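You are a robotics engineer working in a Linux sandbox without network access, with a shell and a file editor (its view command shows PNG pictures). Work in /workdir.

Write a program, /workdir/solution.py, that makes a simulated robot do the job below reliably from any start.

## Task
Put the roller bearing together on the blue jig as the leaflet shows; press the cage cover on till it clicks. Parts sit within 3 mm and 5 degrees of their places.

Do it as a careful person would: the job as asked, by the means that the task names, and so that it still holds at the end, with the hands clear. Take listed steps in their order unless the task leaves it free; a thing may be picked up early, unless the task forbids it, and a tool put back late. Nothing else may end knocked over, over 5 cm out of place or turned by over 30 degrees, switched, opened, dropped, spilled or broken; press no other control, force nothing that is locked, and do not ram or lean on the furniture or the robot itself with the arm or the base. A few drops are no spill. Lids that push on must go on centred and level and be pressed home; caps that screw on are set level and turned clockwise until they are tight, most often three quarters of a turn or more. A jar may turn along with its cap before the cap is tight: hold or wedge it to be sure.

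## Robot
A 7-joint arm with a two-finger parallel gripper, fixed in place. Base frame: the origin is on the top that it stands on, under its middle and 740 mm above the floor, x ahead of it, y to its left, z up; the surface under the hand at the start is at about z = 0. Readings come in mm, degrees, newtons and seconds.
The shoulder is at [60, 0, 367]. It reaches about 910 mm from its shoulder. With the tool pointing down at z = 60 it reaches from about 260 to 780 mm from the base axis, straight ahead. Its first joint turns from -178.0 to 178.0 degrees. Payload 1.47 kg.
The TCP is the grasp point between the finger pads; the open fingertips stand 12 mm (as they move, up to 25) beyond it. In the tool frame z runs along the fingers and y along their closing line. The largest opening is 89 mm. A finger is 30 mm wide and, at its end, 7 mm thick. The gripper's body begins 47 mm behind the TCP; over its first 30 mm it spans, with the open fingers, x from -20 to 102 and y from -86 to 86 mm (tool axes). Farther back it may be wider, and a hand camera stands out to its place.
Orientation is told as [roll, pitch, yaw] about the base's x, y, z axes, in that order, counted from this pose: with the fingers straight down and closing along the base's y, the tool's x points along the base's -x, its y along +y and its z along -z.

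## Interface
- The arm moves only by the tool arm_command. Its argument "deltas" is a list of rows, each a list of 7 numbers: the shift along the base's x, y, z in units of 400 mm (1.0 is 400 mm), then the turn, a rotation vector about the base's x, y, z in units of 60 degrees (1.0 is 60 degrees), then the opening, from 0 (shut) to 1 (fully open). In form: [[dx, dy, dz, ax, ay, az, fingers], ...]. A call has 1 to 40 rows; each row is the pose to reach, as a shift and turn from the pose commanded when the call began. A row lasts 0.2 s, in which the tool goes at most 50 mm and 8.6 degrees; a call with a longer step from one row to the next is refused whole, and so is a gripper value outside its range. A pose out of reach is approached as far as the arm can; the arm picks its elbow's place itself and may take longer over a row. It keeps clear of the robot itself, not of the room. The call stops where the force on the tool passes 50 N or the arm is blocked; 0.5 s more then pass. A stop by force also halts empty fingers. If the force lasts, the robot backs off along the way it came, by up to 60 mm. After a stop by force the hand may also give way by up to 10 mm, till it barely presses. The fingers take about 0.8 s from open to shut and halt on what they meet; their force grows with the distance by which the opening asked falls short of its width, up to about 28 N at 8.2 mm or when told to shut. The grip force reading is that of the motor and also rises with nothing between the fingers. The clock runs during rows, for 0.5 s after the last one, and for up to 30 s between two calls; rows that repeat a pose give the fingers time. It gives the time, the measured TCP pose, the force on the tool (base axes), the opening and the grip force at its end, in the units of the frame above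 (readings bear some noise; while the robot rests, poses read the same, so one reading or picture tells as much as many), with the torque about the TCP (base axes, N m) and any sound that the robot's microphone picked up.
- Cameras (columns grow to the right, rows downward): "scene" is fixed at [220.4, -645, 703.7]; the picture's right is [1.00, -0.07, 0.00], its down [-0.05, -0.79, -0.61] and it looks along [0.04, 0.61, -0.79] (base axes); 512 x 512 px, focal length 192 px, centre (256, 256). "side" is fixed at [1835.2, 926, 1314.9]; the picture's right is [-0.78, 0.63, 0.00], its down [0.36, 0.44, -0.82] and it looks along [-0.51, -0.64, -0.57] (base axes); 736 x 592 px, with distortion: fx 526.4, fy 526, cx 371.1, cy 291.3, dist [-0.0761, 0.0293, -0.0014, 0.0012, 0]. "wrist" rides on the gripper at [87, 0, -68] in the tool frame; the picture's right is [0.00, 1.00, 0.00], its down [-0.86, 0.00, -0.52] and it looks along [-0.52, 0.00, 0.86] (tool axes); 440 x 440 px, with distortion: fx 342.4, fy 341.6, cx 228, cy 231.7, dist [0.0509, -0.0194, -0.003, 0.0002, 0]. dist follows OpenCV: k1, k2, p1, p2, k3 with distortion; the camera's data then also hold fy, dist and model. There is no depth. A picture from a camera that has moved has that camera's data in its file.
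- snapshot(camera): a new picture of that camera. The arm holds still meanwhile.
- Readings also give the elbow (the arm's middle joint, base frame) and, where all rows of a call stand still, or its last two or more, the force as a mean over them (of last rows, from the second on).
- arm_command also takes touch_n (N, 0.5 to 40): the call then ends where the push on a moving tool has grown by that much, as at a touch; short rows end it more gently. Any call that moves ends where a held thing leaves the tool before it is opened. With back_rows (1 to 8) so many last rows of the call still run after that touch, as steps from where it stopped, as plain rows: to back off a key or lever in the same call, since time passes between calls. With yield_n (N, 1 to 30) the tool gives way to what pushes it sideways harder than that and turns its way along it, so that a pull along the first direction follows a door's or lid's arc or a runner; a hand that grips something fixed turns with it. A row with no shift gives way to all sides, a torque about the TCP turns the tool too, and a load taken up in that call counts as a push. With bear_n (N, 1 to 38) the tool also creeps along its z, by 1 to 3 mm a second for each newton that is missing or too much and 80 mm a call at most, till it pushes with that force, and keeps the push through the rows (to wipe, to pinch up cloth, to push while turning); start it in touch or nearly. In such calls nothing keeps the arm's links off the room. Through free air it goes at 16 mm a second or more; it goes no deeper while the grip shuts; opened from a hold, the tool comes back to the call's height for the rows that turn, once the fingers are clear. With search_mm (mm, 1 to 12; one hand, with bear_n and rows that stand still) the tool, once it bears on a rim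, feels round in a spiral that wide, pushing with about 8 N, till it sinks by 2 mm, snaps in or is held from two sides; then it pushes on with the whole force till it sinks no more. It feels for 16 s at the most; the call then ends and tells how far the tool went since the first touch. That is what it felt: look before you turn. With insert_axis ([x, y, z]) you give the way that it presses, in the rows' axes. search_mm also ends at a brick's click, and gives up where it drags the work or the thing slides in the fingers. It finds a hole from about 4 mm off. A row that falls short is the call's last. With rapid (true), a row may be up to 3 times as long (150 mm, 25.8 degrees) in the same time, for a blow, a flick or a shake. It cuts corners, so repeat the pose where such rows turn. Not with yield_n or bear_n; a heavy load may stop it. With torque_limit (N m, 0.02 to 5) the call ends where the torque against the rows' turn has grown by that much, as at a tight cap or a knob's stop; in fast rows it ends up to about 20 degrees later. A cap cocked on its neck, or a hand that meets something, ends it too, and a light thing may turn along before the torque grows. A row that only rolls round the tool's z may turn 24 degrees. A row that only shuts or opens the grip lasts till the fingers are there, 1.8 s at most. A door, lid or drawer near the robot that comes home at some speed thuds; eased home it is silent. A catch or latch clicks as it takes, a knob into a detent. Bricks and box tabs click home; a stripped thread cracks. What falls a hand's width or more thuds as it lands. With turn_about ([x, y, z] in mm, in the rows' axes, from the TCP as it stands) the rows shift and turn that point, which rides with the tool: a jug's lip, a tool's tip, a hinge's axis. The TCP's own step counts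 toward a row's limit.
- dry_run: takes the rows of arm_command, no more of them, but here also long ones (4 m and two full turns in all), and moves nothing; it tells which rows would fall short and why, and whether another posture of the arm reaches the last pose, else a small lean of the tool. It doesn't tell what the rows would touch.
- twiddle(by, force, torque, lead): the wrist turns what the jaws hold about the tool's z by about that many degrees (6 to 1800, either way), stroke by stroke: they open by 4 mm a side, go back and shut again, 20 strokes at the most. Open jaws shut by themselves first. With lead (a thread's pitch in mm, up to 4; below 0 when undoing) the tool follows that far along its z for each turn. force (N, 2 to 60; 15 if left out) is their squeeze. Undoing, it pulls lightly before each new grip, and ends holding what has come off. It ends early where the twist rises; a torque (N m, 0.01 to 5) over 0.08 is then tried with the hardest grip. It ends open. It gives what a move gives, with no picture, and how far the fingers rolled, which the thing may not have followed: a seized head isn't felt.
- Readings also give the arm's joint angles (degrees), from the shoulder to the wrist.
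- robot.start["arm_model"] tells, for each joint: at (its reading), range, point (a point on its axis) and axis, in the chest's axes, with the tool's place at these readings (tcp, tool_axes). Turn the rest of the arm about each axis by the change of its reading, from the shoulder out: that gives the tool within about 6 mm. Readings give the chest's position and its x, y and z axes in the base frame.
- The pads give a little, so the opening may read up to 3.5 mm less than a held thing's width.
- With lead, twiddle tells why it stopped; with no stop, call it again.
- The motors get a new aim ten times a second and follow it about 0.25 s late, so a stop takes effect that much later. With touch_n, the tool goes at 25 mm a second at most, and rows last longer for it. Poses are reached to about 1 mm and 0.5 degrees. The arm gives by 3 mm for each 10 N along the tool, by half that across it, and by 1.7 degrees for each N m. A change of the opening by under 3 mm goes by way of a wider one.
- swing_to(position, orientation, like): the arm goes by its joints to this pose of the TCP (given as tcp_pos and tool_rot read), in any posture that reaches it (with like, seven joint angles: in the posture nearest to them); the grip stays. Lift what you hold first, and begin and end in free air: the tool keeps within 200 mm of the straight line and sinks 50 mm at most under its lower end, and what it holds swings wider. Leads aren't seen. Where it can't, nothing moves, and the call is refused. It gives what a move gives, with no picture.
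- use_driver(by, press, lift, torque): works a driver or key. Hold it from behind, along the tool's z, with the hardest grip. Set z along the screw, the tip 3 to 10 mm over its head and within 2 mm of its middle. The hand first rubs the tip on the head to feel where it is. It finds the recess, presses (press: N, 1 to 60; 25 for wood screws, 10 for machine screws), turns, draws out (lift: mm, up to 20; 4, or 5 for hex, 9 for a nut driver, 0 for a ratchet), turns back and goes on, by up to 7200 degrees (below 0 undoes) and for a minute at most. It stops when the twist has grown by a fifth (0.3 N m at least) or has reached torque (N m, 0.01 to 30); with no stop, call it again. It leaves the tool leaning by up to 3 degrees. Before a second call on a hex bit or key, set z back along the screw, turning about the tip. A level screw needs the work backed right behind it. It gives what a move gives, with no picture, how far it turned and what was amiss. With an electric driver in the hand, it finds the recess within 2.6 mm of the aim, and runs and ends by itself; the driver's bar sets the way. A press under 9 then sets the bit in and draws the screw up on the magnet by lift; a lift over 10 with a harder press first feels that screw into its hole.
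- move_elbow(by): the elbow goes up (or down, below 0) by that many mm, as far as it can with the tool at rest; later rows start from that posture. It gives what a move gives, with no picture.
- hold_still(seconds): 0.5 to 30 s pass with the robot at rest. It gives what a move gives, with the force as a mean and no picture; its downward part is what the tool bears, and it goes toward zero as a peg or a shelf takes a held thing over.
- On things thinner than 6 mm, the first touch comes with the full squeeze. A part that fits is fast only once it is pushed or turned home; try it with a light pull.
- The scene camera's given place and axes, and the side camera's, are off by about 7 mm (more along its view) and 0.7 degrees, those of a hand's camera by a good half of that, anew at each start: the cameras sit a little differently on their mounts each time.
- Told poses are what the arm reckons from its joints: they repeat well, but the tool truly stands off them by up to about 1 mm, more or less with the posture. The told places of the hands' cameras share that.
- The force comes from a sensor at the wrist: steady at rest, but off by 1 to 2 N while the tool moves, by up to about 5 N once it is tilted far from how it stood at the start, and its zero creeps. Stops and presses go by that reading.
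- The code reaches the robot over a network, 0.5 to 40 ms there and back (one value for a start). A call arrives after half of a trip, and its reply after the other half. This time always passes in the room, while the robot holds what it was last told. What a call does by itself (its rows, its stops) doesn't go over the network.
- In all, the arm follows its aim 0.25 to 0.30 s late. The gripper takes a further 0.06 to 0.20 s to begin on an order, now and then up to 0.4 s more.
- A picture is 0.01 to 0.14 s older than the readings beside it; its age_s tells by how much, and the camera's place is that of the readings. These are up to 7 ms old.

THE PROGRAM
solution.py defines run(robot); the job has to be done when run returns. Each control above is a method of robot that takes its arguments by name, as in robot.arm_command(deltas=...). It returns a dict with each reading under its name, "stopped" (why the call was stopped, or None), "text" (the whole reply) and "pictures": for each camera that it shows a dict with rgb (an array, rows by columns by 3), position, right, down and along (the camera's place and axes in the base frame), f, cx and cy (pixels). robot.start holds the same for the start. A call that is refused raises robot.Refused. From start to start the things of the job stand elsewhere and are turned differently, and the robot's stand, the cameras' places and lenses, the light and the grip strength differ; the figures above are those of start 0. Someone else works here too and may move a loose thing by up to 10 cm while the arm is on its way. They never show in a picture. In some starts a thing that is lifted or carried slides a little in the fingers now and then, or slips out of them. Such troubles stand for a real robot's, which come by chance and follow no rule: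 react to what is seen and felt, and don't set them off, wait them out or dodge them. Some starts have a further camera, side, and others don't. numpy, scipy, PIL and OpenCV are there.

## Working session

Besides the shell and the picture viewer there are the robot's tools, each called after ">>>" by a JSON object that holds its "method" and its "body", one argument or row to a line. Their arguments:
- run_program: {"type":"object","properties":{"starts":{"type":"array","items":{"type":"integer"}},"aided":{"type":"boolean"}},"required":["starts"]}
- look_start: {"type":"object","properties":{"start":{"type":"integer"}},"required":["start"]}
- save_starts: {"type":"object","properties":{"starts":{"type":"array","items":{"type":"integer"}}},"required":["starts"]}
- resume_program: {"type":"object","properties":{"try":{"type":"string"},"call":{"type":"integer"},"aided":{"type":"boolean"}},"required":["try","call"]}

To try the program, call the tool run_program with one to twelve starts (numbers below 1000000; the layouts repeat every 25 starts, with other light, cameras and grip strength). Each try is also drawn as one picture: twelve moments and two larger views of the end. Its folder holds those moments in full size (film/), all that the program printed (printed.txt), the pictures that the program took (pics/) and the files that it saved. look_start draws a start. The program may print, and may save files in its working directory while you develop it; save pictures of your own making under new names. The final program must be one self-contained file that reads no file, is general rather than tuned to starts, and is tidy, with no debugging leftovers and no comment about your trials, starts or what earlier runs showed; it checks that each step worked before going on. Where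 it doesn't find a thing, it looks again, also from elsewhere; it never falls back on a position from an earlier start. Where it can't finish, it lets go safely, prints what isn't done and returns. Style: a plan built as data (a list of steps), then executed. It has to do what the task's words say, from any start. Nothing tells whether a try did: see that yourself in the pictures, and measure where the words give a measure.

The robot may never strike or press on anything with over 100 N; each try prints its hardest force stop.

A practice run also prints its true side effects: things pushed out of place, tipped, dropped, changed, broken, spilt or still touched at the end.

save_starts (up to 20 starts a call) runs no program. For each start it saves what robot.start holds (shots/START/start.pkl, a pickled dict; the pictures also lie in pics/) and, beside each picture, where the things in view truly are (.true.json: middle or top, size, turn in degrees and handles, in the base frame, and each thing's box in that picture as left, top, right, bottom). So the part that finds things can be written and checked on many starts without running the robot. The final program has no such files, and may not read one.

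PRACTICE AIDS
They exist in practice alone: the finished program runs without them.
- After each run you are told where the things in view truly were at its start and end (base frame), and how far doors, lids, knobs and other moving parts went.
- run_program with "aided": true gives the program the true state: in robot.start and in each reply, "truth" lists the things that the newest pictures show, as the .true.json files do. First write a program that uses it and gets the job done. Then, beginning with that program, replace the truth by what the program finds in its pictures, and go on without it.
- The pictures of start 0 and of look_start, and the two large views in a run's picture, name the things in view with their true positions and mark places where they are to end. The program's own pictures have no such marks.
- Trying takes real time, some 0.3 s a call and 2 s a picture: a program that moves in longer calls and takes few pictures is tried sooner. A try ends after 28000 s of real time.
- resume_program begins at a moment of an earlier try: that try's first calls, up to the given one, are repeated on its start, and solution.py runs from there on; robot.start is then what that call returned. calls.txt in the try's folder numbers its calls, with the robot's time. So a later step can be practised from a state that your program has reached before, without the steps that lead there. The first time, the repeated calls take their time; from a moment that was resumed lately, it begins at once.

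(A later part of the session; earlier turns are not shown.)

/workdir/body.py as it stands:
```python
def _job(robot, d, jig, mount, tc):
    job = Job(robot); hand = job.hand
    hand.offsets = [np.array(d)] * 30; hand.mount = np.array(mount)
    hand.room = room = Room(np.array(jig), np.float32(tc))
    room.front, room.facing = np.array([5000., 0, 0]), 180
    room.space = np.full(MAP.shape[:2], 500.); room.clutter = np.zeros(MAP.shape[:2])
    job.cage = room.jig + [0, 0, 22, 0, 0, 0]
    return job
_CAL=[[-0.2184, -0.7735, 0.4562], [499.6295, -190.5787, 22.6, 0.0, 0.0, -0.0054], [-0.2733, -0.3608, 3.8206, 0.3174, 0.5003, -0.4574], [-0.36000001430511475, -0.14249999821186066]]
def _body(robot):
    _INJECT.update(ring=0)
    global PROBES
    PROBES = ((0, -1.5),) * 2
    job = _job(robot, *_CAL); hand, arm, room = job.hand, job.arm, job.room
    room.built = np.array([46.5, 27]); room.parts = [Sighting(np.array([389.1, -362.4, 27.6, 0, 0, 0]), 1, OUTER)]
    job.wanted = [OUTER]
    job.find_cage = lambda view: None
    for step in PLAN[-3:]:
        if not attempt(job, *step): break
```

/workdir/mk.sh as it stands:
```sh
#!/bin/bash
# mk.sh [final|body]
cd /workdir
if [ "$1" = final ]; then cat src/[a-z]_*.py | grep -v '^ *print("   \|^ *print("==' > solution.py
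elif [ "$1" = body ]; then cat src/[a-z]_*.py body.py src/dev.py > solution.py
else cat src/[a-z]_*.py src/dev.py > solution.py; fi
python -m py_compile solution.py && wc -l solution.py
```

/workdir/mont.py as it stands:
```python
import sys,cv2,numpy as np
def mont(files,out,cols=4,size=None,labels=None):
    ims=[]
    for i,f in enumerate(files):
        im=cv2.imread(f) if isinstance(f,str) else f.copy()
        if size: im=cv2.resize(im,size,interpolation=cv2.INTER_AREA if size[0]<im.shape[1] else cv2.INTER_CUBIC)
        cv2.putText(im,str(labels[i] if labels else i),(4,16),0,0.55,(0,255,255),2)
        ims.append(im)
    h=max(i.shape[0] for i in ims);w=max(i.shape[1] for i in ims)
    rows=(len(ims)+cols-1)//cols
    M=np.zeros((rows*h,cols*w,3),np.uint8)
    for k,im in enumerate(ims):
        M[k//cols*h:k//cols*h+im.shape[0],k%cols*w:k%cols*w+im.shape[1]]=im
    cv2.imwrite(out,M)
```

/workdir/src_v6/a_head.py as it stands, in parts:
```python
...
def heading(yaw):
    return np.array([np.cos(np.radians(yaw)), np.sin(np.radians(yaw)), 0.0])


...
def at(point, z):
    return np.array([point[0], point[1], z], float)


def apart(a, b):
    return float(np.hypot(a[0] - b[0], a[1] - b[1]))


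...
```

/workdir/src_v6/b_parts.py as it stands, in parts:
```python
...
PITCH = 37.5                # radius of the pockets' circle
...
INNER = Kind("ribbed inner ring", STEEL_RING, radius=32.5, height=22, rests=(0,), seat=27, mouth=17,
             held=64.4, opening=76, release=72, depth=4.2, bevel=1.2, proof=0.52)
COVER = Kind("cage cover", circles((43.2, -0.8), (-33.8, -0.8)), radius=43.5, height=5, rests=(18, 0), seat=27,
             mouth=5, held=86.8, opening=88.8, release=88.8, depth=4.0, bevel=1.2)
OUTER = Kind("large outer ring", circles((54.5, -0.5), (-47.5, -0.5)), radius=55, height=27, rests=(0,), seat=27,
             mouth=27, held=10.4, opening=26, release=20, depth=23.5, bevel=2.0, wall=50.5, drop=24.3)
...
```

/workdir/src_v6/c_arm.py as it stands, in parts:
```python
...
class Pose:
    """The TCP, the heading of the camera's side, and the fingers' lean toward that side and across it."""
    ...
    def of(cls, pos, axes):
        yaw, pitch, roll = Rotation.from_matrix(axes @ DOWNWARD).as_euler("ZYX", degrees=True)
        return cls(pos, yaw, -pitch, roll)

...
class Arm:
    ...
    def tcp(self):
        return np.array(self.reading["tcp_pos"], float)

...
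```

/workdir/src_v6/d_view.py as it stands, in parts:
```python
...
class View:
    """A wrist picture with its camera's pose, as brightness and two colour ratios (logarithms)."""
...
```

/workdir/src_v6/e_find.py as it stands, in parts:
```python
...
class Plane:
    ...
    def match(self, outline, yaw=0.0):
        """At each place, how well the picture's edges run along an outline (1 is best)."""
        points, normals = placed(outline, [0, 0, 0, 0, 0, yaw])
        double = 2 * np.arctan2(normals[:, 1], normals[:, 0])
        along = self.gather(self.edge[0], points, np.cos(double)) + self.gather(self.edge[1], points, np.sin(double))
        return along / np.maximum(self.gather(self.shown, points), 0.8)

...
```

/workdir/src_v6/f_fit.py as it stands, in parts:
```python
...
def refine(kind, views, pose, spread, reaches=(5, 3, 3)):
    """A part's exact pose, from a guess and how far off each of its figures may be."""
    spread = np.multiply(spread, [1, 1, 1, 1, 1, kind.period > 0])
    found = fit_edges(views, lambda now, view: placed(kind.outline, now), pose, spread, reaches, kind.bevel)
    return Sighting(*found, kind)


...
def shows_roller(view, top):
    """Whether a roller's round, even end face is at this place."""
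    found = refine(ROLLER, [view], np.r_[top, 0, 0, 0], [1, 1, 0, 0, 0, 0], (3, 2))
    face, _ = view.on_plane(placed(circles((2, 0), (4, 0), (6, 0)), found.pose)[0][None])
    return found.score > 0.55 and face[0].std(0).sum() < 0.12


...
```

View /workdir/v/a.png

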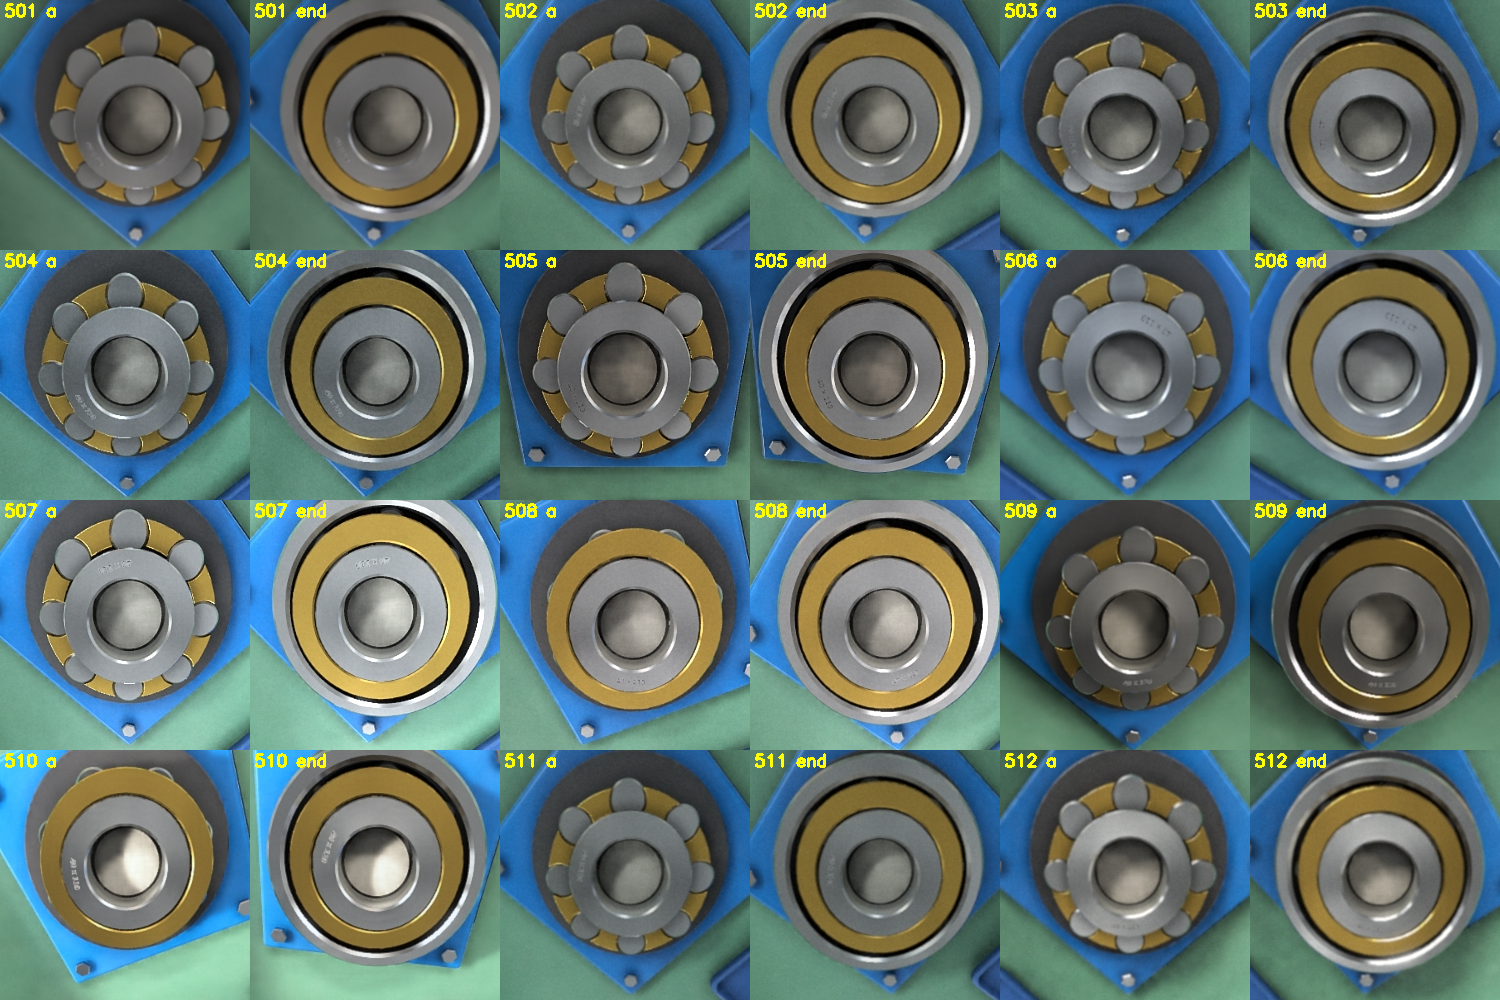

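```bash
cd /workdir; cat > ends2.py <<'EOF'
from off import *
import json
pre=sys.argv[1]; A=[];L=[]
def load(f):
    j=json.load(open(f)); j['rgb']=cv2.imread(f[:-4]+'png')[:,:,::-1]
    return View(j,np.zeros(3),30,np.zeros(6))
for d in sorted(glob.glob(f'runs/{pre}_*')):
    fs=sorted(glob.glob(d+'/pics/*_wrist.json'),key=lambda f:int(os.path.basename(f).split('_')[0]))
    v=load(fs[-1]); P=Pose.of(v.tcp,v.tool_axes)
    c=at(v.tcp+heading(P.yaw)*40,v.tcp[2]-135+27)
    o=refine(OUTER,[v],np.r_[c,0,0,0],[6,6,0,0,0,0],(16,8,4,3))
    i=refine(INNER,[v],o.pose,[2,2,0,0,0,0],(5,3,3)); k=refine(COVER,[v],i.pose,[2,2,0,0,0,0],(4,3,3))
    best=None
    for f in fs[-30:]:
        w=load(f)
        if abs(w.tcp[2]-v.tcp[2])<3 and apart(w.tcp,c)<50:
            top=i.pose-[0,0,5,0,0,0]
            n=max(sum(shows_roller(w,top[:3]+heading(y+45*q)*PITCH) for q in range(8)) for y in range(0,45,3))
            if best is None or n>=best[0]: best=(n,f)
    print(d[-3:],'outer-inner',round(apart(o.top,i.top),1),'cover-inner',round(apart(k.top,i.top),1),[round(s.score,2) for s in (o,i,k)],'rollers',best[0])
    A.append(cv2.imread(best[1][:-4]+'png')[0:250,100:350]); L.append(d[-3:])
mont(A,'v/a.png',6,labels=L)
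EOF
python ends2.py 038
```

```text
501 outer-inner 1.0 cover-inner 0.6 [0.47, 0.2, 0.36] rollers 2
502 outer-inner 2.3 cover-inner 1.1 [0.64, 0.62, 0.69] rollers 6
503 outer-inner 0.9 cover-inner 0.7 [0.7, 0.46, 0.57] rollers 2
504 outer-inner 2.1 cover-inner 0.6 [0.99, 0.91, 0.81] rollers 8
505 outer-inner 2.3 cover-inner 2.4 [0.67, 0.47, 0.48] rollers 3
506 outer-inner 1.5 cover-inner 1.1 [0.82, 0.75, 0.5] rollers 8
507 outer-inner 1.7 cover-inner 0.4 [1.0, 0.99, 1.0] rollers 8
508 outer-inner 1.9 cover-inner 0.8 [0.67, 0.25, 0.45] rollers 1
509 outer-inner 2.2 cover-inner 0.3 [0.6, 0.4, 0.41] rollers 1
510 outer-inner 0.5 cover-inner 0.5 [0.94, 0.81, 0.85] rollers 8
511 outer-inner 1.0 cover-inner 0.4 [0.66, 0.64, 0.67] rollers 5
512 outer-inner 1.2 cover-inner 1.3 [0.7, 0.61, 0.69] rollers 6
```

View /workdir/v/a.png

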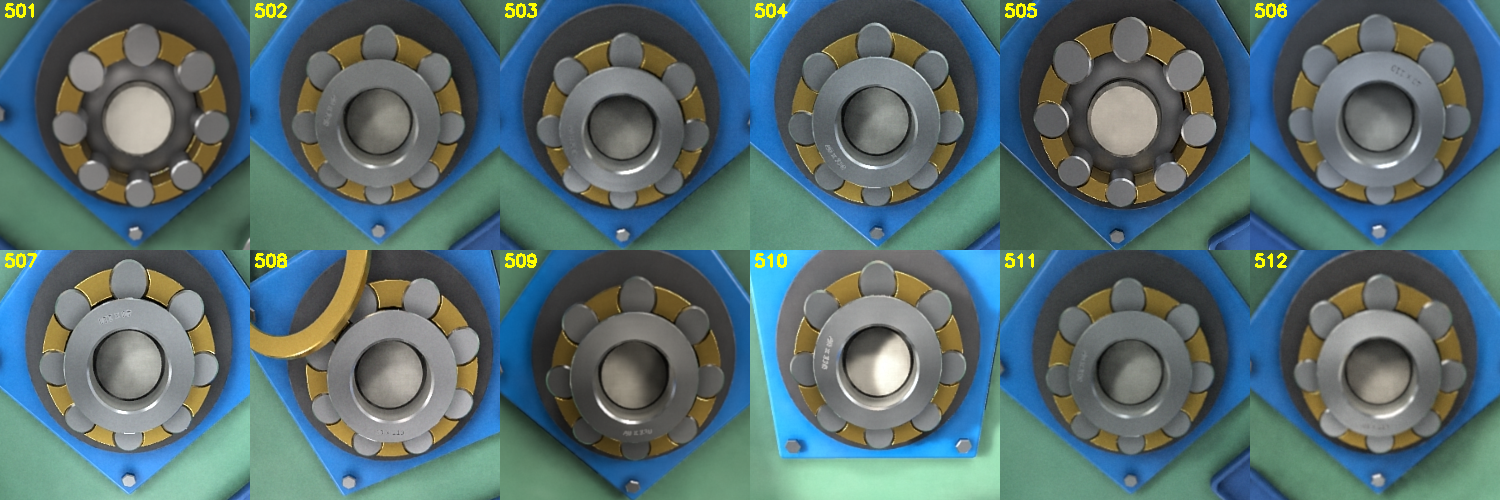

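```bash
cd /workdir; python - <<'EOF'
import glob,re,numpy as np
D={}
for d in sorted(glob.glob('runs/03[2-7]_*')):
    last={}
    for l in open(d+'/printed.txt'):
        m=re.match(r'   seated (.*) \[(.*)\] (.*)',l)
        if m and float(m[3])>.55: last[m[1]]=np.hypot(*np.array(m[2].split(),float)[:2])
    for k,v in last.items(): D.setdefault(k,[]).append(v)
for k,v in D.items(): print(k,len(v),np.percentile(v,[50,90,100]).round(2))
print(np.sort(D['large outer ring']).round(1))
EOF
```

```text
flat steel ring 50 [0.28 0.56 0.73]
pronged cage 50 [0.73 1.1  1.54]
ribbed inner ring 43 [0.38 0.79 1.22]
cage cover 43 [0.83 1.36 2.22]
large outer ring 43 [1.11 1.9  2.45]
[0.2 0.3 0.4 0.4 0.5 0.5 0.6 0.6 0.7 0.7 0.7 0.8 0.8 0.8 0.9 0.9 1.  1.
 1.1 1.1 1.1 1.1 1.1 1.1 1.2 1.2 1.2 1.3 1.3 1.3 1.3 1.4 1.4 1.5 1.6 1.6
 1.7 1.8 1.9 2.1 2.1 2.1 2.4]
```

>>> {"method": "run_program", "body": {
  "starts": [513,514,515,516,517,518,519,520,521,522,523,524],
  "aided": false
}}

```text
start 513: the program ran to its end; ended at 504 s after 422 calls; force stops 0; side effects: none; picture: runs/039_start513/film.png
truly, at the start (base frame, mm): flat steel ring middle [640.0, 110.0, 21.0], turned 61.0 degrees; pronged cage middle [243.0, 116.0, 11.0], turned 3.0 degrees; ribbed inner ring middle [434.0, 311.0, 11.0], turned -99.0 degrees; large outer ring middle [589.0, 445.0, 14.0], turned 171.0 degrees; bearing roller middle [376.0, 200.0, 9.0], turned -129.0 degrees; bearing roller middle [496.0, 261.0, 9.0], turned 144.0 degrees; bearing roller middle [553.0, 49.0, 9.0], turned -86.0 degrees; bearing roller middle [371.0, 129.0, 9.0], turned -129.0 degrees; cage cover middle [694.0, 211.0, 20.0], turned 61.0 degrees; leaflet middle [273.0, 401.0, 133.0], turned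 46.0 degrees; ring rest middle [671.0, 167.0, 9.0], turned 61.0 degrees; shallow tray middle [341.0, -23.0, 6.0], turned 45.0 degrees
truly, at the end (base frame, mm): flat steel ring middle [488.0, 149.0, 25.0], turned 77.0 degrees; pronged cage middle [488.0, 148.0, 33.0], turned -45.0 degrees; ribbed inner ring middle [488.0, 148.0, 38.0], turned -145.0 degrees; large outer ring middle [487.0, 148.0, 36.0], turned 142.0 degrees; bearing roller middle [461.0, 122.0, 36.0], turned 46.0 degrees; bearing roller middle [462.0, 175.0, 36.0], turned -128.0 degrees; bearing roller middle [488.0, 186.0, 36.0], turned 69.0 degrees; bearing roller middle [514.0, 122.0, 36.0], turned -12.0 degrees; bearing roller middle [451.0, 149.0, 36.0], turned -69.0 degrees; cage cover middle [488.0, 148.0, 47.0], turned 24.0 degrees; shallow tray middle [341.0, -23.0, 6.0], turned 45.0 degrees; ring rest middle [671.0, 167.0, 9.0], turned 61.0 degrees; leaflet middle [273.0, 401.0, 133.0], turned 46.0 degrees
The bearing is assembled.

start 514: the program ran to its end; ended at 493 s after 431 calls; force stops 0; side effects: none; picture: runs/039_start514/film.png
truly, at the start (base frame, mm): flat steel ring middle [444.0, -325.0, 21.0], turned -21.0 degrees; pronged cage middle [414.0, 62.0, 11.0], turned -34.0 degrees; ribbed inner ring middle [623.0, -174.0, 11.0], turned 50.0 degrees; large outer ring middle [724.0, -273.0, 14.0], turned 143.0 degrees; bearing roller middle [338.0, -27.0, 13.0], turned 108.0 degrees; bearing roller middle [508.0, -32.0, 9.0], turned 171.0 degrees; bearing roller middle [392.0, 214.0, 9.0], turned 100.0 degrees; bearing roller middle [603.0, -33.0, 9.0], turned 68.0 degrees; bearing roller middle [351.0, 173.0, 9.0], turned 171.0 degrees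; bearing roller middle [249.0, -249.0, 9.0], turned -76.0 degrees; bearing roller middle [234.0, -1.0, 13.0], turned 67.0 degrees; bearing roller middle [563.0, 10.0, 9.0], turned -75.0 degrees; cage cover middle [551.0, -365.0, 20.0], turned -21.0 degrees; ring rest middle [505.0, -347.0, 9.0], turned -21.0 degrees
truly, at the end (base frame, mm): flat steel ring middle [432.0, -134.0, 25.0], turned 10.0 degrees; pronged cage middle [432.0, -135.0, 33.0], turned -45.0 degrees; ribbed inner ring middle [432.0, -135.0, 38.0], turned 65.0 degrees; large outer ring middle [430.0, -135.0, 36.0], turned 142.0 degrees; bearing roller middle [458.0, -161.0, 36.0], turned -177.0 degrees; bearing roller middle [432.0, -172.0, 36.0], turned 171.0 degrees; bearing roller middle [395.0, -135.0, 36.0], turned -33.0 degrees; bearing roller middle [406.0, -161.0, 36.0], turned 127.0 degrees; bearing roller middle [432.0, -98.0, 36.0], turned 143.0 degrees; bearing roller middle [405.0, -109.0, 36.0], turned 30.0 degrees; bearing roller middle [458.0, -109.0, 36.0], turned 22.0 degrees; bearing roller middle [469.0, -135.0, 36.0], turned -57.0 degrees; cage cover middle [432.0, -135.0, 47.0], turned -12.0 degrees; shallow tray middle [274.0, -1.0, 6.0], turned -53.0 degrees; ring rest middle [505.0, -347.0, 9.0], turned -21.0 degrees; leaflet middle [673.0, 104.0, 133.0], turned -46.0 degrees
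The bearing is assembled.

start 515: the program ran to its end; ended at 679 s after 569 calls; force stops 0; side effects: none; picture: runs/039_start515/film.png
truly, at the start (base frame, mm): flat steel ring middle [672.0, 173.0, 21.0], turned 10.0 degrees; pronged cage middle [294.0, 106.0, 11.0], turned 42.0 degrees; ribbed inner ring middle [410.0, 187.0, 11.0], turned -67.0 degrees; large outer ring middle [676.0, 477.0, 14.0], turned 59.0 degrees; bearing roller middle [218.0, -119.0, 9.0], turned -3.0 degrees; bearing roller middle [573.0, -98.0, 9.0], turned -147.0 degrees; bearing roller middle [604.0, -14.0, 9.0], turned -64.0 degrees; bearing roller middle [594.0, 39.0, 9.0], turned -167.0 degrees; bearing roller middle [231.0, 60.0, 9.0], turned -15.0 degrees; bearing roller middle [240.0, -181.0, 9.0], turned 13.0 degrees; bearing roller middle [376.0, 77.0, 9.0], turned 51.0 degrees; bearing roller middle [481.0, -97.0, 9.0], turned 4.0 degrees; cage cover middle [786.0, 192.0, 20.0], turned 10.0 degrees; leaflet middle [325.0, 397.0, 133.0], turned 44.0 degrees; shallow tray middle [376.0, -58.0, 6.0], turned 45.0 degrees
truly, at the end (base frame, mm): flat steel ring middle [523.0, 113.0, 25.0], turned -6.0 degrees; pronged cage middle [524.0, 113.0, 33.0], turned 1.0 degrees; ribbed inner ring middle [524.0, 113.0, 38.0], turned -82.0 degrees; large outer ring middle [523.0, 114.0, 36.0], turned 27.0 degrees; bearing roller middle [550.0, 139.0, 36.0], turned -17.0 degrees; bearing roller middle [524.0, 76.0, 36.0], turned 12.0 degrees; bearing roller middle [524.0, 150.0, 36.0], turned -64.0 degrees; bearing roller middle [498.0, 139.0, 36.0], turned -78.0 degrees; bearing roller middle [487.0, 113.0, 36.0], turned 61.0 degrees; bearing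 roller middle [498.0, 86.0, 36.0], turned 13.0 degrees; bearing roller middle [550.0, 88.0, 36.0], turned 82.0 degrees; bearing roller middle [561.0, 114.0, 36.0], turned 109.0 degrees; cage cover middle [524.0, 113.0, 47.0], turned 48.0 degrees; shallow tray middle [376.0, -58.0, 6.0], turned 45.0 degrees; leaflet middle [325.0, 397.0, 133.0], turned 44.0 degrees; ring rest middle [736.0, 184.0, 9.0], turned 10.0 degrees
stand roller 6 in a pocket: the part slipped out of the fingers
press the cage cover on: the part slipped out of the fingers
The bearing is assembled.

start 516: the program ran to its end; ended at 552 s after 472 calls; force stops 0; side effects: none; picture: runs/039_start516/film.png
truly, at the start (base frame, mm): flat steel ring middle [173.0, 333.0, 21.0], turned -78.0 degrees; pronged cage middle [342.0, 698.0, 11.0], turned 152.0 degrees; ribbed inner ring middle [312.0, 313.0, 11.0], turned -94.0 degrees; large outer ring middle [428.0, 159.0, 14.0], turned 101.0 degrees; bearing roller middle [170.0, 653.0, 13.0], turned 100.0 degrees; bearing roller middle [107.0, 690.0, 9.0], turned -73.0 degrees; bearing roller middle [322.0, 511.0, 9.0], turned -69.0 degrees; bearing roller middle [89.0, 490.0, 9.0], turned -81.0 degrees; bearing roller middle [213.0, 740.0, 13.0], turned 94.0 degrees; bearing roller middle [31.0, 719.0, 9.0], turned 50.0 degrees; bearing roller middle [100.0, 450.0, 9.0], turned 170.0 degrees; bearing roller middle [360.0, 449.0, 9.0], turned 43.0 degrees; cage cover middle [196.0, 221.0, 20.0], turned -78.0 degrees; leaflet middle [548.0, 561.0, 133.0], turned -88.0 degrees; ring rest middle [186.0, 270.0, 9.0], turned -78.0 degrees
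truly, at the end (base frame, mm): flat steel ring middle [210.0, 500.0, 25.0], turned -79.0 degrees; pronged cage middle [210.0, 501.0, 33.0], turned -180.0 degrees; ribbed inner ring middle [210.0, 501.0, 38.0], turned -50.0 degrees; large outer ring middle [209.0, 501.0, 36.0], turned 161.0 degrees; bearing roller middle [247.0, 501.0, 36.0], turned 118.0 degrees; bearing roller middle [184.0, 527.0, 36.0], turned -123.0 degrees; bearing roller middle [210.0, 538.0, 36.0], turned -83.0 degrees; bearing roller middle [210.0, 464.0, 36.0], turned -171.0 degrees; bearing roller middle [236.0, 527.0, 36.0], turned 151.0 degrees; bearing roller middle [236.0, 475.0, 36.0], turned 5.0 degrees; bearing roller middle [184.0, 475.0, 36.0], turned -145.0 degrees; bearing roller middle [173.0, 501.0, 36.0], turned 75.0 degrees; cage cover middle [210.0, 501.0, 47.0], turned -71.0 degrees; ring rest middle [186.0, 270.0, 9.0], turned -78.0 degrees; shallow tray middle [201.0, 722.0, 6.0], turned -89.0 degrees; leaflet middle [548.0, 561.0, 133.0], turned -88.0 degrees
The bearing is assembled.

start 517: the program ran to its end; ended at 586 s after 488 calls; force stops 0; side effects: none; picture: runs/039_start517/film.png
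truly, at the start (base frame, mm): flat steel ring middle [710.0, 255.0, 21.0], turned 12.0 degrees; pronged cage middle [239.0, 2.0, 11.0], turned 150.0 degrees; ribbed inner ring middle [717.0, 60.0, 11.0], turned 159.0 degrees; large outer ring middle [641.0, 472.0, 14.0], turned -50.0 degrees; bearing roller middle [402.0, -66.0, 13.0], turned 141.0 degrees; bearing roller middle [381.0, 231.0, 9.0], turned -137.0 degrees; bearing roller middle [438.0, 126.0, 9.0], turned -154.0 degrees; bearing roller middle [472.0, 362.0, 9.0], turned -40.0 degrees; bearing roller middle [449.0, -9.0, 13.0], turned -78.0 degrees; bearing roller middle [304.0, 111.0, 9.0], turned 90.0 degrees; bearing roller middle [268.0, -84.0, 9.0], turned 127.0 degrees; bearing roller middle [484.0, -51.0, 13.0], turned -10.0 degrees; cage cover middle [822.0, 279.0, 20.0], turned 12.0 degrees; leaflet middle [285.0, 353.0, 133.0], turned 45.0 degrees
truly, at the end (base frame, mm): flat steel ring middle [559.0, 149.0, 25.0], turned -5.0 degrees; pronged cage middle [560.0, 149.0, 33.0], turned -180.0 degrees; ribbed inner ring middle [559.0, 149.0, 38.0], turned 159.0 degrees; large outer ring middle [559.0, 148.0, 36.0], turned -171.0 degrees; bearing roller middle [560.0, 186.0, 36.0], turned 156.0 degrees; bearing roller middle [585.0, 175.0, 36.0], turned -123.0 degrees; bearing roller middle [522.0, 149.0, 36.0], turned 150.0 degrees; bearing roller middle [533.0, 123.0, 36.0], turned 98.0 degrees; bearing roller middle [533.0, 176.0, 36.0], turned 35.0 degrees; cage cover middle [560.0, 149.0, 47.0], turned 34.0 degrees; shallow tray middle [451.0, -47.0, 6.0], turned 37.0 degrees; leaflet middle [285.0, 353.0, 133.0], turned 45.0 degrees; ring rest middle [773.0, 269.0, 9.0], turned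 12.0 degrees
stand roller 6 in a pocket: the part slipped out of the fingers
The bearing is assembled.

start 518: the program ran to its end; ended at 555 s after 471 calls; force stops 1, the hardest at 50 N; side effects: none; picture: runs/039_start518/film.png
truly, at the start (base frame, mm): flat steel ring middle [315.0, -23.0, 21.0], turned -143.0 degrees; pronged cage middle [672.0, 102.0, 11.0], turned 62.0 degrees; ribbed inner ring middle [515.0, -46.0, 11.0], turned 19.0 degrees; large outer ring middle [342.0, -333.0, 14.0], turned -19.0 degrees; bearing roller middle [630.0, 459.0, 9.0], turned -107.0 degrees; bearing roller middle [600.0, 32.0, 9.0], turned -127.0 degrees; bearing roller middle [733.0, 196.0, 9.0], turned 117.0 degrees; bearing roller middle [408.0, 182.0, 9.0], turned 98.0 degrees; bearing roller middle [547.0, 460.0, 9.0], turned 156.0 degrees; bearing roller middle [739.0, 348.0, 9.0], turned -108.0 degrees; bearing roller middle [548.0, 21.0, 9.0], turned 35.0 degrees; bearing roller middle [324.0, 185.0, 9.0], turned 169.0 degrees; cage cover middle [223.0, -92.0, 20.0], turned -143.0 degrees; leaflet middle [673.0, -158.0, 133.0], turned -133.0 degrees; ring rest middle [263.0, -62.0, 9.0], turned -143.0 degrees
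truly, at the end (base frame, mm): flat steel ring middle [432.0, 64.0, 25.0], turned -158.0 degrees; pronged cage middle [432.0, 64.0, 33.0], turned 46.0 degrees; ribbed inner ring middle [432.0, 64.0, 38.0], turned 34.0 degrees; large outer ring middle [433.0, 65.0, 36.0], turned 25.0 degrees; bearing roller middle [433.0, 27.0, 36.0], turned -150.0 degrees; bearing roller middle [406.0, 90.0, 36.0], turned -81.0 degrees; bearing roller middle [459.0, 38.0, 36.0], turned 147.0 degrees; bearing roller middle [431.0, 101.0, 36.0], turned 145.0 degrees; bearing roller middle [469.0, 65.0, 36.0], turned -158.0 degrees; bearing roller middle [406.0, 37.0, 36.0], turned 176.0 degrees; bearing roller middle [458.0, 91.0, 36.0], turned 21.0 degrees; bearing roller middle [395.0, 63.0, 36.0], turned -130.0 degrees; cage cover middle [432.0, 64.0, 47.0], turned -106.0 degrees; ring rest middle [265.0, -61.0, 9.0], turned -143.0 degrees; shallow tray middle [578.0, 235.0, 6.0], turned -135.0 degrees; leaflet middle [673.0, -158.0, 133.0], turned -133.0 degrees
press the cage cover on: the part slipped out of the fingers
The bearing is assembled.

start 519: the program ran to its end; ended at 519 s after 425 calls; force stops 0; side effects: none; picture: runs/039_start519/film.png
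truly, at the start (base frame, mm): flat steel ring middle [681.0, 304.0, 21.0], turned 43.0 degrees; pronged cage middle [401.0, 272.0, 11.0], turned -56.0 degrees; ribbed inner ring middle [569.0, 30.0, 11.0], turned -55.0 degrees; large outer ring middle [569.0, 384.0, 14.0], turned 38.0 degrees; bearing roller middle [313.0, 227.0, 9.0], turned -74.0 degrees; bearing roller middle [276.0, -24.0, 13.0], turned -125.0 degrees; bearing roller middle [316.0, 150.0, 9.0], turned 11.0 degrees; bearing roller middle [306.0, -61.0, 13.0], turned -137.0 degrees; bearing roller middle [313.0, -165.0, 9.0], turned 15.0 degrees; bearing roller middle [384.0, 12.0, 13.0], turned 48.0 degrees; bearing roller middle [588.0, -109.0, 9.0], turned 73.0 degrees; bearing roller middle [695.0, 167.0, 9.0], turned 143.0 degrees; cage cover middle [765.0, 383.0, 20.0], turned 43.0 degrees; shallow tray middle [353.0, 24.0, 6.0], turned 54.0 degrees
truly, at the end (base frame, mm): flat steel ring middle [523.0, 184.0, 25.0], turned 12.0 degrees; pronged cage middle [524.0, 184.0, 33.0], turned -90.0 degrees; ribbed inner ring middle [524.0, 184.0, 38.0], turned -55.0 degrees; large outer ring middle [524.0, 186.0, 36.0], turned -7.0 degrees; bearing roller middle [487.0, 185.0, 36.0], turned -59.0 degrees; bearing roller middle [550.0, 158.0, 36.0], turned -65.0 degrees; bearing roller middle [498.0, 211.0, 36.0], turned 28.0 degrees; bearing roller middle [524.0, 222.0, 36.0], turned -123.0 degrees; bearing roller middle [551.0, 211.0, 36.0], turned 0.0 degrees; bearing roller middle [561.0, 184.0, 36.0], turned 138.0 degrees; bearing roller middle [524.0, 147.0, 36.0], turned 87.0 degrees; bearing roller middle [498.0, 158.0, 36.0], turned 82.0 degrees; cage cover middle [524.0, 184.0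, 47.0], turned 5.0 degrees; shallow tray middle [353.0, 24.0, 6.0], turned 54.0 degrees; leaflet middle [262.0, 407.0, 133.0], turned 44.0 degrees; ring rest middle [729.0, 348.0, 9.0], turned 43.0 degrees
The bearing is assembled.

start 520: the program ran to its end; ended at 510 s after 437 calls; force stops 0; side effects: none; picture: runs/039_start520/film.png
truly, at the start (base frame, mm): flat steel ring middle [322.0, -101.0, 21.0], turned -120.0 degrees; pronged cage middle [643.0, 66.0, 11.0], turned -135.0 degrees; ribbed inner ring middle [577.0, -31.0, 11.0], turned -112.0 degrees; large outer ring middle [360.0, -337.0, 14.0], turned 139.0 degrees; bearing roller middle [615.0, 201.0, 13.0], turned 34.0 degrees; bearing roller middle [738.0, 263.0, 9.0], turned -93.0 degrees; bearing roller middle [776.0, 120.0, 9.0], turned -88.0 degrees; bearing roller middle [514.0, 356.0, 9.0], turned 47.0 degrees; bearing roller middle [679.0, 156.0, 9.0], turned 86.0 degrees; bearing roller middle [545.0, 318.0, 9.0], turned 142.0 degrees; bearing roller middle [380.0, -27.0, 9.0], turned -124.0 degrees; bearing roller middle [398.0, 195.0, 9.0], turned 124.0 degrees; cage cover middle [265.0, -201.0, 20.0], turned -120.0 degrees; leaflet middle [665.0, -175.0, 133.0], turned -134.0 degrees; ring rest middle [290.0, -157.0, 9.0], turned -120.0 degrees; shallow tray middle [581.0, 217.0, 6.0], turned -132.0 degrees
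truly, at the end (base frame, mm): flat steel ring middle [432.0, 63.0, 25.0], turned -90.0 degrees; pronged cage middle [431.0, 64.0, 33.0], turned -180.0 degrees; ribbed inner ring middle [432.0, 64.0, 38.0], turned 158.0 degrees; large outer ring middle [432.0, 64.0, 36.0], turned -162.0 degrees; bearing roller middle [458.0, 90.0, 36.0], turned -40.0 degrees; bearing roller middle [405.0, 37.0, 36.0], turned -138.0 degrees; bearing roller middle [458.0, 37.0, 36.0], turned -88.0 degrees; bearing roller middle [394.0, 64.0, 36.0], turned 93.0 degrees; bearing roller middle [431.0, 101.0, 36.0], turned 72.0 degrees; bearing roller middle [469.0, 64.0, 36.0], turned -159.0 degrees; bearing roller middle [431.0, 26.0, 36.0], turned -169.0 degrees; bearing roller middle [405.0, 89.0, 36.0], turned 125.0 degrees; cage cover middle [431.0, 64.0, 47.0], turned 23.0 degrees; shallow tray middle [581.0, 217.0, 6.0], turned -132.0 degrees; ring rest middle [290.0, -157.0, 9.0], turned -120.0 degrees; leaflet middle [665.0, -175.0, 133.0], turned -134.0 degrees
The bearing is assembled.

start 521: the program ran to its end; ended at 828 s after 701 calls; force stops 0; side effects: none; picture: runs/039_start521/film.png
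truly, at the start (base frame, mm): flat steel ring middle [588.0, -280.0, 21.0], turned -15.0 degrees; pronged cage middle [188.0, -23.0, 11.0], turned 59.0 degrees; ribbed inner ring middle [506.0, -100.0, 11.0], turned 7.0 degrees; large outer ring middle [773.0, -134.0, 14.0], turned 4.0 degrees; bearing roller middle [409.0, -116.0, 9.0], turned -23.0 degrees; bearing roller middle [462.0, -385.0, 9.0], turned 32.0 degrees; bearing roller middle [306.0, -400.0, 9.0], turned -71.0 degrees; bearing roller middle [208.0, -281.0, 13.0], turned -3.0 degrees; bearing roller middle [264.0, -457.0, 9.0], turned -170.0 degrees; bearing roller middle [394.0, -65.0, 9.0], turned -73.0 degrees; bearing roller middle [204.0, -456.0, 9.0], turned 85.0 degrees; bearing roller middle [314.0, -98.0, 9.0], turned -75.0 degrees; cage cover middle [699.0, -310.0, 20.0], turned -15.0 degrees; leaflet middle [518.0, 89.0, 133.0], turned 2.0 degrees; shallow tray middle [225.0, -256.0, 6.0], turned 0.0 degrees; ring rest middle [651.0, -297.0, 9.0], turned -15.0 degrees
truly, at the end (base frame, mm): flat steel ring middle [450.0, -240.0, 25.0], turned -30.0 degrees; pronged cage middle [450.0, -240.0, 33.0], turned 91.0 degrees; ribbed inner ring middle [450.0, -240.0, 38.0], turned -23.0 degrees; large outer ring middle [450.0, -239.0, 36.0], turned -56.0 degrees; bearing roller middle [450.0, -203.0, 36.0], turned 17.0 degrees; bearing roller middle [424.0, -266.0, 36.0], turned -59.0 degrees; bearing roller middle [423.0, -214.0, 36.0], turned 34.0 degrees; bearing roller middle [487.0, -240.0, 36.0], turned -34.0 degrees; bearing roller middle [413.0, -240.0, 36.0], turned 162.0 degrees; bearing roller middle [476.0, -213.0, 36.0], turned -57.0 degrees; bearing roller middle [451.0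, -277.0, 36.0], turned 160.0 degrees; bearing roller middle [476.0, -266.0, 36.0], turned -30.0 degrees; cage cover middle [450.0, -240.0, 47.0], turned -44.0 degrees; shallow tray middle [225.0, -256.0, 6.0], turned 0.0 degrees; leaflet middle [518.0, 89.0, 133.0], turned 2.0 degrees; ring rest middle [651.0, -297.0, 9.0], turned -15.0 degrees
stand roller 6 in a pocket: the part slipped out of the fingers
stand roller 8 in a pocket: the part slipped out of the fingers
stand roller 8 in a pocket: the roller isn't in its place
stand roller 8 in a pocket: the part slipped out of the fingers
press the cage cover on: the part slipped out of the fingers
The bearing is assembled.

start 522: the program ran to its end; ended at 593 s after 498 calls; force stops 0; side effects: none; picture: runs/039_start522/film.png
truly, at the start (base frame, mm): flat steel ring middle [663.0, 204.0, 21.0], turned 16.0 degrees; pronged cage middle [422.0, 187.0, 11.0], turned 110.0 degrees; ribbed inner ring middle [560.0, 311.0, 11.0], turned -176.0 degrees; large outer ring middle [642.0, 478.0, 14.0], turned -50.0 degrees; bearing roller middle [641.0, -87.0, 9.0], turned -174.0 degrees; bearing roller middle [451.0, -47.0, 13.0], turned 132.0 degrees; cage cover middle [774.0, 236.0, 20.0], turned 16.0 degrees; shallow tray middle [411.0, -54.0, 6.0], turned 45.0 degrees
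truly, at the end (base frame, mm): flat steel ring middle [524.0, 113.0, 25.0], turned 1.0 degrees; pronged cage middle [524.0, 113.0, 33.0], turned 136.0 degrees; ribbed inner ring middle [524.0, 113.0, 38.0], turned 153.0 degrees; large outer ring middle [524.0, 112.0, 36.0], turned -170.0 degrees; bearing roller middle [525.0, 76.0, 36.0], turned -144.0 degrees; bearing roller middle [487.0, 112.0, 36.0], turned -68.0 degrees; bearing roller middle [498.0, 139.0, 36.0], turned 171.0 degrees; bearing roller middle [498.0, 86.0, 36.0], turned 47.0 degrees; cage cover middle [524.0, 113.0, 47.0], turned -133.0 degrees; shallow tray middle [411.0, -54.0, 6.0], turned 45.0 degrees; leaflet middle [291.0, 346.0, 133.0], turned 45.0 degrees; ring rest middle [725.0, 222.0, 9.0], turned 16.0 degrees
stand roller 7 in a pocket: the part slipped out of the fingers
press the cage cover on: the part slipped out of the fingers
The bearing is assembled.

start 523: the program ran to its end; ended at 559 s after 468 calls; force stops 0; side effects: none; picture: runs/039_start523/film.png
truly, at the start (base frame, mm): flat steel ring middle [771.0, 74.0, 21.0], turned 52.0 degrees; pronged cage middle [339.0, 49.0, 11.0], turned 127.0 degrees; ribbed inner ring middle [623.0, 272.0, 11.0], turned -67.0 degrees; large outer ring middle [487.0, 205.0, 14.0], turned 36.0 degrees; bearing roller middle [594.0, -67.0, 9.0], turned 74.0 degrees; bearing roller middle [570.0, -158.0, 9.0], turned 31.0 degrees; bearing roller middle [452.0, -37.0, 13.0], turned 64.0 degrees; bearing roller middle [655.0, -28.0, 9.0], turned 84.0 degrees; bearing roller middle [550.0, -115.0, 9.0], turned -1.0 degrees; bearing roller middle [489.0, -219.0, 9.0], turned 59.0 degrees; bearing roller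 middle [535.0, -15.0, 9.0], turned -95.0 degrees; bearing roller middle [394.0, -248.0, 9.0], turned -22.0 degrees; cage cover middle [842.0, 165.0, 20.0], turned 52.0 degrees; leaflet middle [377.0, 362.0, 133.0], turned 45.0 degrees; shallow tray middle [412.0, -93.0, 6.0], turned 45.0 degrees
truly, at the end (base frame, mm): flat steel ring middle [559.0, 78.0, 25.0], turned 66.0 degrees; pronged cage middle [559.0, 77.0, 33.0], turned 135.0 degrees; ribbed inner ring middle [559.0, 78.0, 38.0], turned -97.0 degrees; large outer ring middle [558.0, 77.0, 36.0], turned 50.0 degrees; bearing roller middle [522.0, 77.0, 36.0], turned 167.0 degrees; bearing roller middle [533.0, 52.0, 36.0], turned -170.0 degrees; cage cover middle [559.0, 77.0, 47.0], turned 73.0 degrees; shallow tray middle [412.0, -93.0, 6.0], turned 45.0 degrees; leaflet middle [377.0, 362.0, 133.0], turned 45.0 degrees; ring rest middle [811.0, 125.0, 9.0], turned 52.0 degrees
The bearing is assembled.

start 524: the program ran to its end; ended at 526 s after 447 calls; force stops 1, the hardest at 50 N; side effects: none; picture: runs/039_start524/film.png
truly, at the start (base frame, mm): flat steel ring middle [396.0, -227.0, 21.0], turned -8.0 degrees; pronged cage middle [348.0, 218.0, 11.0], turned 49.0 degrees; ribbed inner ring middle [303.0, -105.0, 11.0], turned 139.0 degrees; large outer ring middle [740.0, -116.0, 14.0], turned -65.0 degrees; bearing roller middle [463.0, -32.0, 9.0], turned -176.0 degrees; bearing roller middle [454.0, 184.0, 9.0], turned 95.0 degrees; bearing roller middle [407.0, 139.0, 9.0], turned 50.0 degrees; cage cover middle [510.0, -243.0, 20.0], turned -8.0 degrees; leaflet middle [589.0, 259.0, 133.0], turned -45.0 degrees; shallow tray middle [190.0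, 154.0, 6.0], turned -45.0 degrees; ring rest middle [460.0, -236.0, 9.0], turned -8.0 degrees
truly, at the end (base frame, mm): flat steel ring middle [361.0, 7.0, 25.0], turned 7.0 degrees; pronged cage middle [360.0, 7.0, 33.0], turned 45.0 degrees; ribbed inner ring middle [360.0, 7.0, 38.0], turned 124.0 degrees; large outer ring middle [361.0, 6.0, 36.0], turned -51.0 degrees; bearing roller middle [397.0, 7.0, 36.0], turned 35.0 degrees; bearing roller middle [360.0, 43.0, 36.0], turned 23.0 degrees; bearing roller middle [386.0, -20.0, 36.0], turned -115.0 degrees; bearing roller middle [386.0, 33.0, 36.0], turned -52.0 degrees; bearing roller middle [360.0, -31.0, 36.0], turned 97.0 degrees; cage cover middle [360.0, 7.0, 47.0], turned 30.0 degrees; leaflet middle [589.0, 259.0, 133.0], turned -45.0 degrees; ring rest middle [460.0, -236.0, 9.0], turned -8.0 degrees; shallow tray middle [190.0, 154.0, 6.0], turned -45.0 degrees
stand roller 7 in a pocket: the arm stopped on its way: out of reach
The bearing is assembled.
```

```bash
cd /workdir; cp solution.py final_v1.py; cat runs/039_start518/printed.txt | head; grep -v 'arm_command$\|dry_run$\|snapshot$\|swing_to$' runs/039_start518/calls.txt runs/039_start524/calls.txt | head; ./mk.sh
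```

```text
press the cage cover on: the part slipped out of the fingers
The bearing is assembled.
1542 solution.py
```

>>> {"method": "run_program", "body": {
  "starts": [518,524],
  "aided": true
}}

```text
start 518: the program ran to its end; ended at 559 s after 468 calls; force stops 0; side effects: none; picture: runs/040_start518/film.png
truly, at the start (base frame, mm): flat steel ring middle [315.0, -23.0, 21.0], turned -143.0 degrees; pronged cage middle [672.0, 102.0, 11.0], turned 62.0 degrees; ribbed inner ring middle [515.0, -46.0, 11.0], turned 19.0 degrees; large outer ring middle [342.0, -333.0, 14.0], turned -19.0 degrees; bearing roller middle [630.0, 459.0, 9.0], turned -107.0 degrees; bearing roller middle [600.0, 32.0, 9.0], turned -127.0 degrees; bearing roller middle [733.0, 196.0, 9.0], turned 117.0 degrees; bearing roller middle [408.0, 182.0, 9.0], turned 98.0 degrees; bearing roller middle [547.0, 460.0, 9.0], turned 156.0 degrees; bearing roller middle [739.0, 348.0, 9.0], turned -108.0 degrees; bearing roller middle [548.0, 21.0, 9.0], turned 35.0 degrees; bearing roller middle [324.0, 185.0, 9.0], turned 169.0 degrees; cage cover middle [223.0, -92.0, 20.0], turned -143.0 degrees; leaflet middle [673.0, -158.0, 133.0], turned -133.0 degrees; ring rest middle [263.0, -62.0, 9.0], turned -143.0 degrees
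truly, at the end (base frame, mm): flat steel ring middle [432.0, 64.0, 25.0], turned -158.0 degrees; pronged cage middle [431.0, 64.0, 33.0], turned 45.0 degrees; ribbed inner ring middle [432.0, 64.0, 38.0], turned 18.0 degrees; large outer ring middle [432.0, 62.0, 36.0], turned 25.0 degrees; bearing roller middle [458.0, 37.0, 36.0], turned -107.0 degrees; bearing roller middle [405.0, 38.0, 36.0], turned -172.0 degrees; bearing roller middle [405.0, 89.0, 36.0], turned 148.0 degrees; bearing roller middle [431.0, 100.0, 36.0], turned 146.0 degrees; bearing roller middle [469.0, 64.0, 36.0], turned -159.0 degrees; bearing roller middle [431.0, 27.0, 36.0], turned -141.0 degrees; bearing roller middle [458.0, 90.0, 36.0], turned 20.0 degrees; bearing roller middle [394.0, 64.0, 36.0], turned -146.0 degrees; cage cover middle [431.0, 64.0, 47.0], turned -90.0 degrees; ring rest middle [263.0, -62.0, 9.0], turned -143.0 degrees; shallow tray middle [578.0, 235.0, 6.0], turned -135.0 degrees; leaflet middle [673.0, -158.0, 133.0], turned -133.0 degrees

start 524: the program ran to its end; ended at 521 s after 443 calls; force stops 0; side effects: none; picture: runs/040_start524/film.png
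truly, at the start (base frame, mm): flat steel ring middle [396.0, -227.0, 21.0], turned -8.0 degrees; pronged cage middle [348.0, 218.0, 11.0], turned 49.0 degrees; ribbed inner ring middle [303.0, -105.0, 11.0], turned 139.0 degrees; large outer ring middle [740.0, -116.0, 14.0], turned -65.0 degrees; bearing roller middle [463.0, -32.0, 9.0], turned -176.0 degrees; bearing roller middle [454.0, 184.0, 9.0], turned 95.0 degrees; bearing roller middle [407.0, 139.0, 9.0], turned 50.0 degrees; cage cover middle [510.0, -243.0, 20.0], turned -8.0 degrees; leaflet middle [589.0, 259.0, 133.0], turned -45.0 degrees; shallow tray middle [190.0, 154.0, 6.0], turned -45.0 degrees; ring rest middle [460.0, -236.0, 9.0], turned -8.0 degrees
truly, at the end (base frame, mm): flat steel ring middle [361.0, 7.0, 25.0], turned 8.0 degrees; pronged cage middle [360.0, 7.0, 33.0], turned 45.0 degrees; ribbed inner ring middle [361.0, 7.0, 38.0], turned 109.0 degrees; large outer ring middle [361.0, 7.0, 36.0], turned -52.0 degrees; bearing roller middle [387.0, -20.0, 36.0], turned -101.0 degrees; bearing roller middle [387.0, 33.0, 36.0], turned -23.0 degrees; bearing roller middle [361.0, 43.0, 36.0], turned -161.0 degrees; bearing roller middle [360.0, -31.0, 36.0], turned -49.0 degrees; bearing roller middle [398.0, 6.0, 36.0], turned 82.0 degrees; cage cover middle [360.0, 7.0, 47.0], turned 30.0 degrees; leaflet middle [589.0, 259.0, 133.0], turned -45.0 degrees; ring rest middle [460.0, -236.0, 9.0], turned -8.0 degrees; shallow tray middle [190.0, 154.0, 6.0], turned -45.0 degrees
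```

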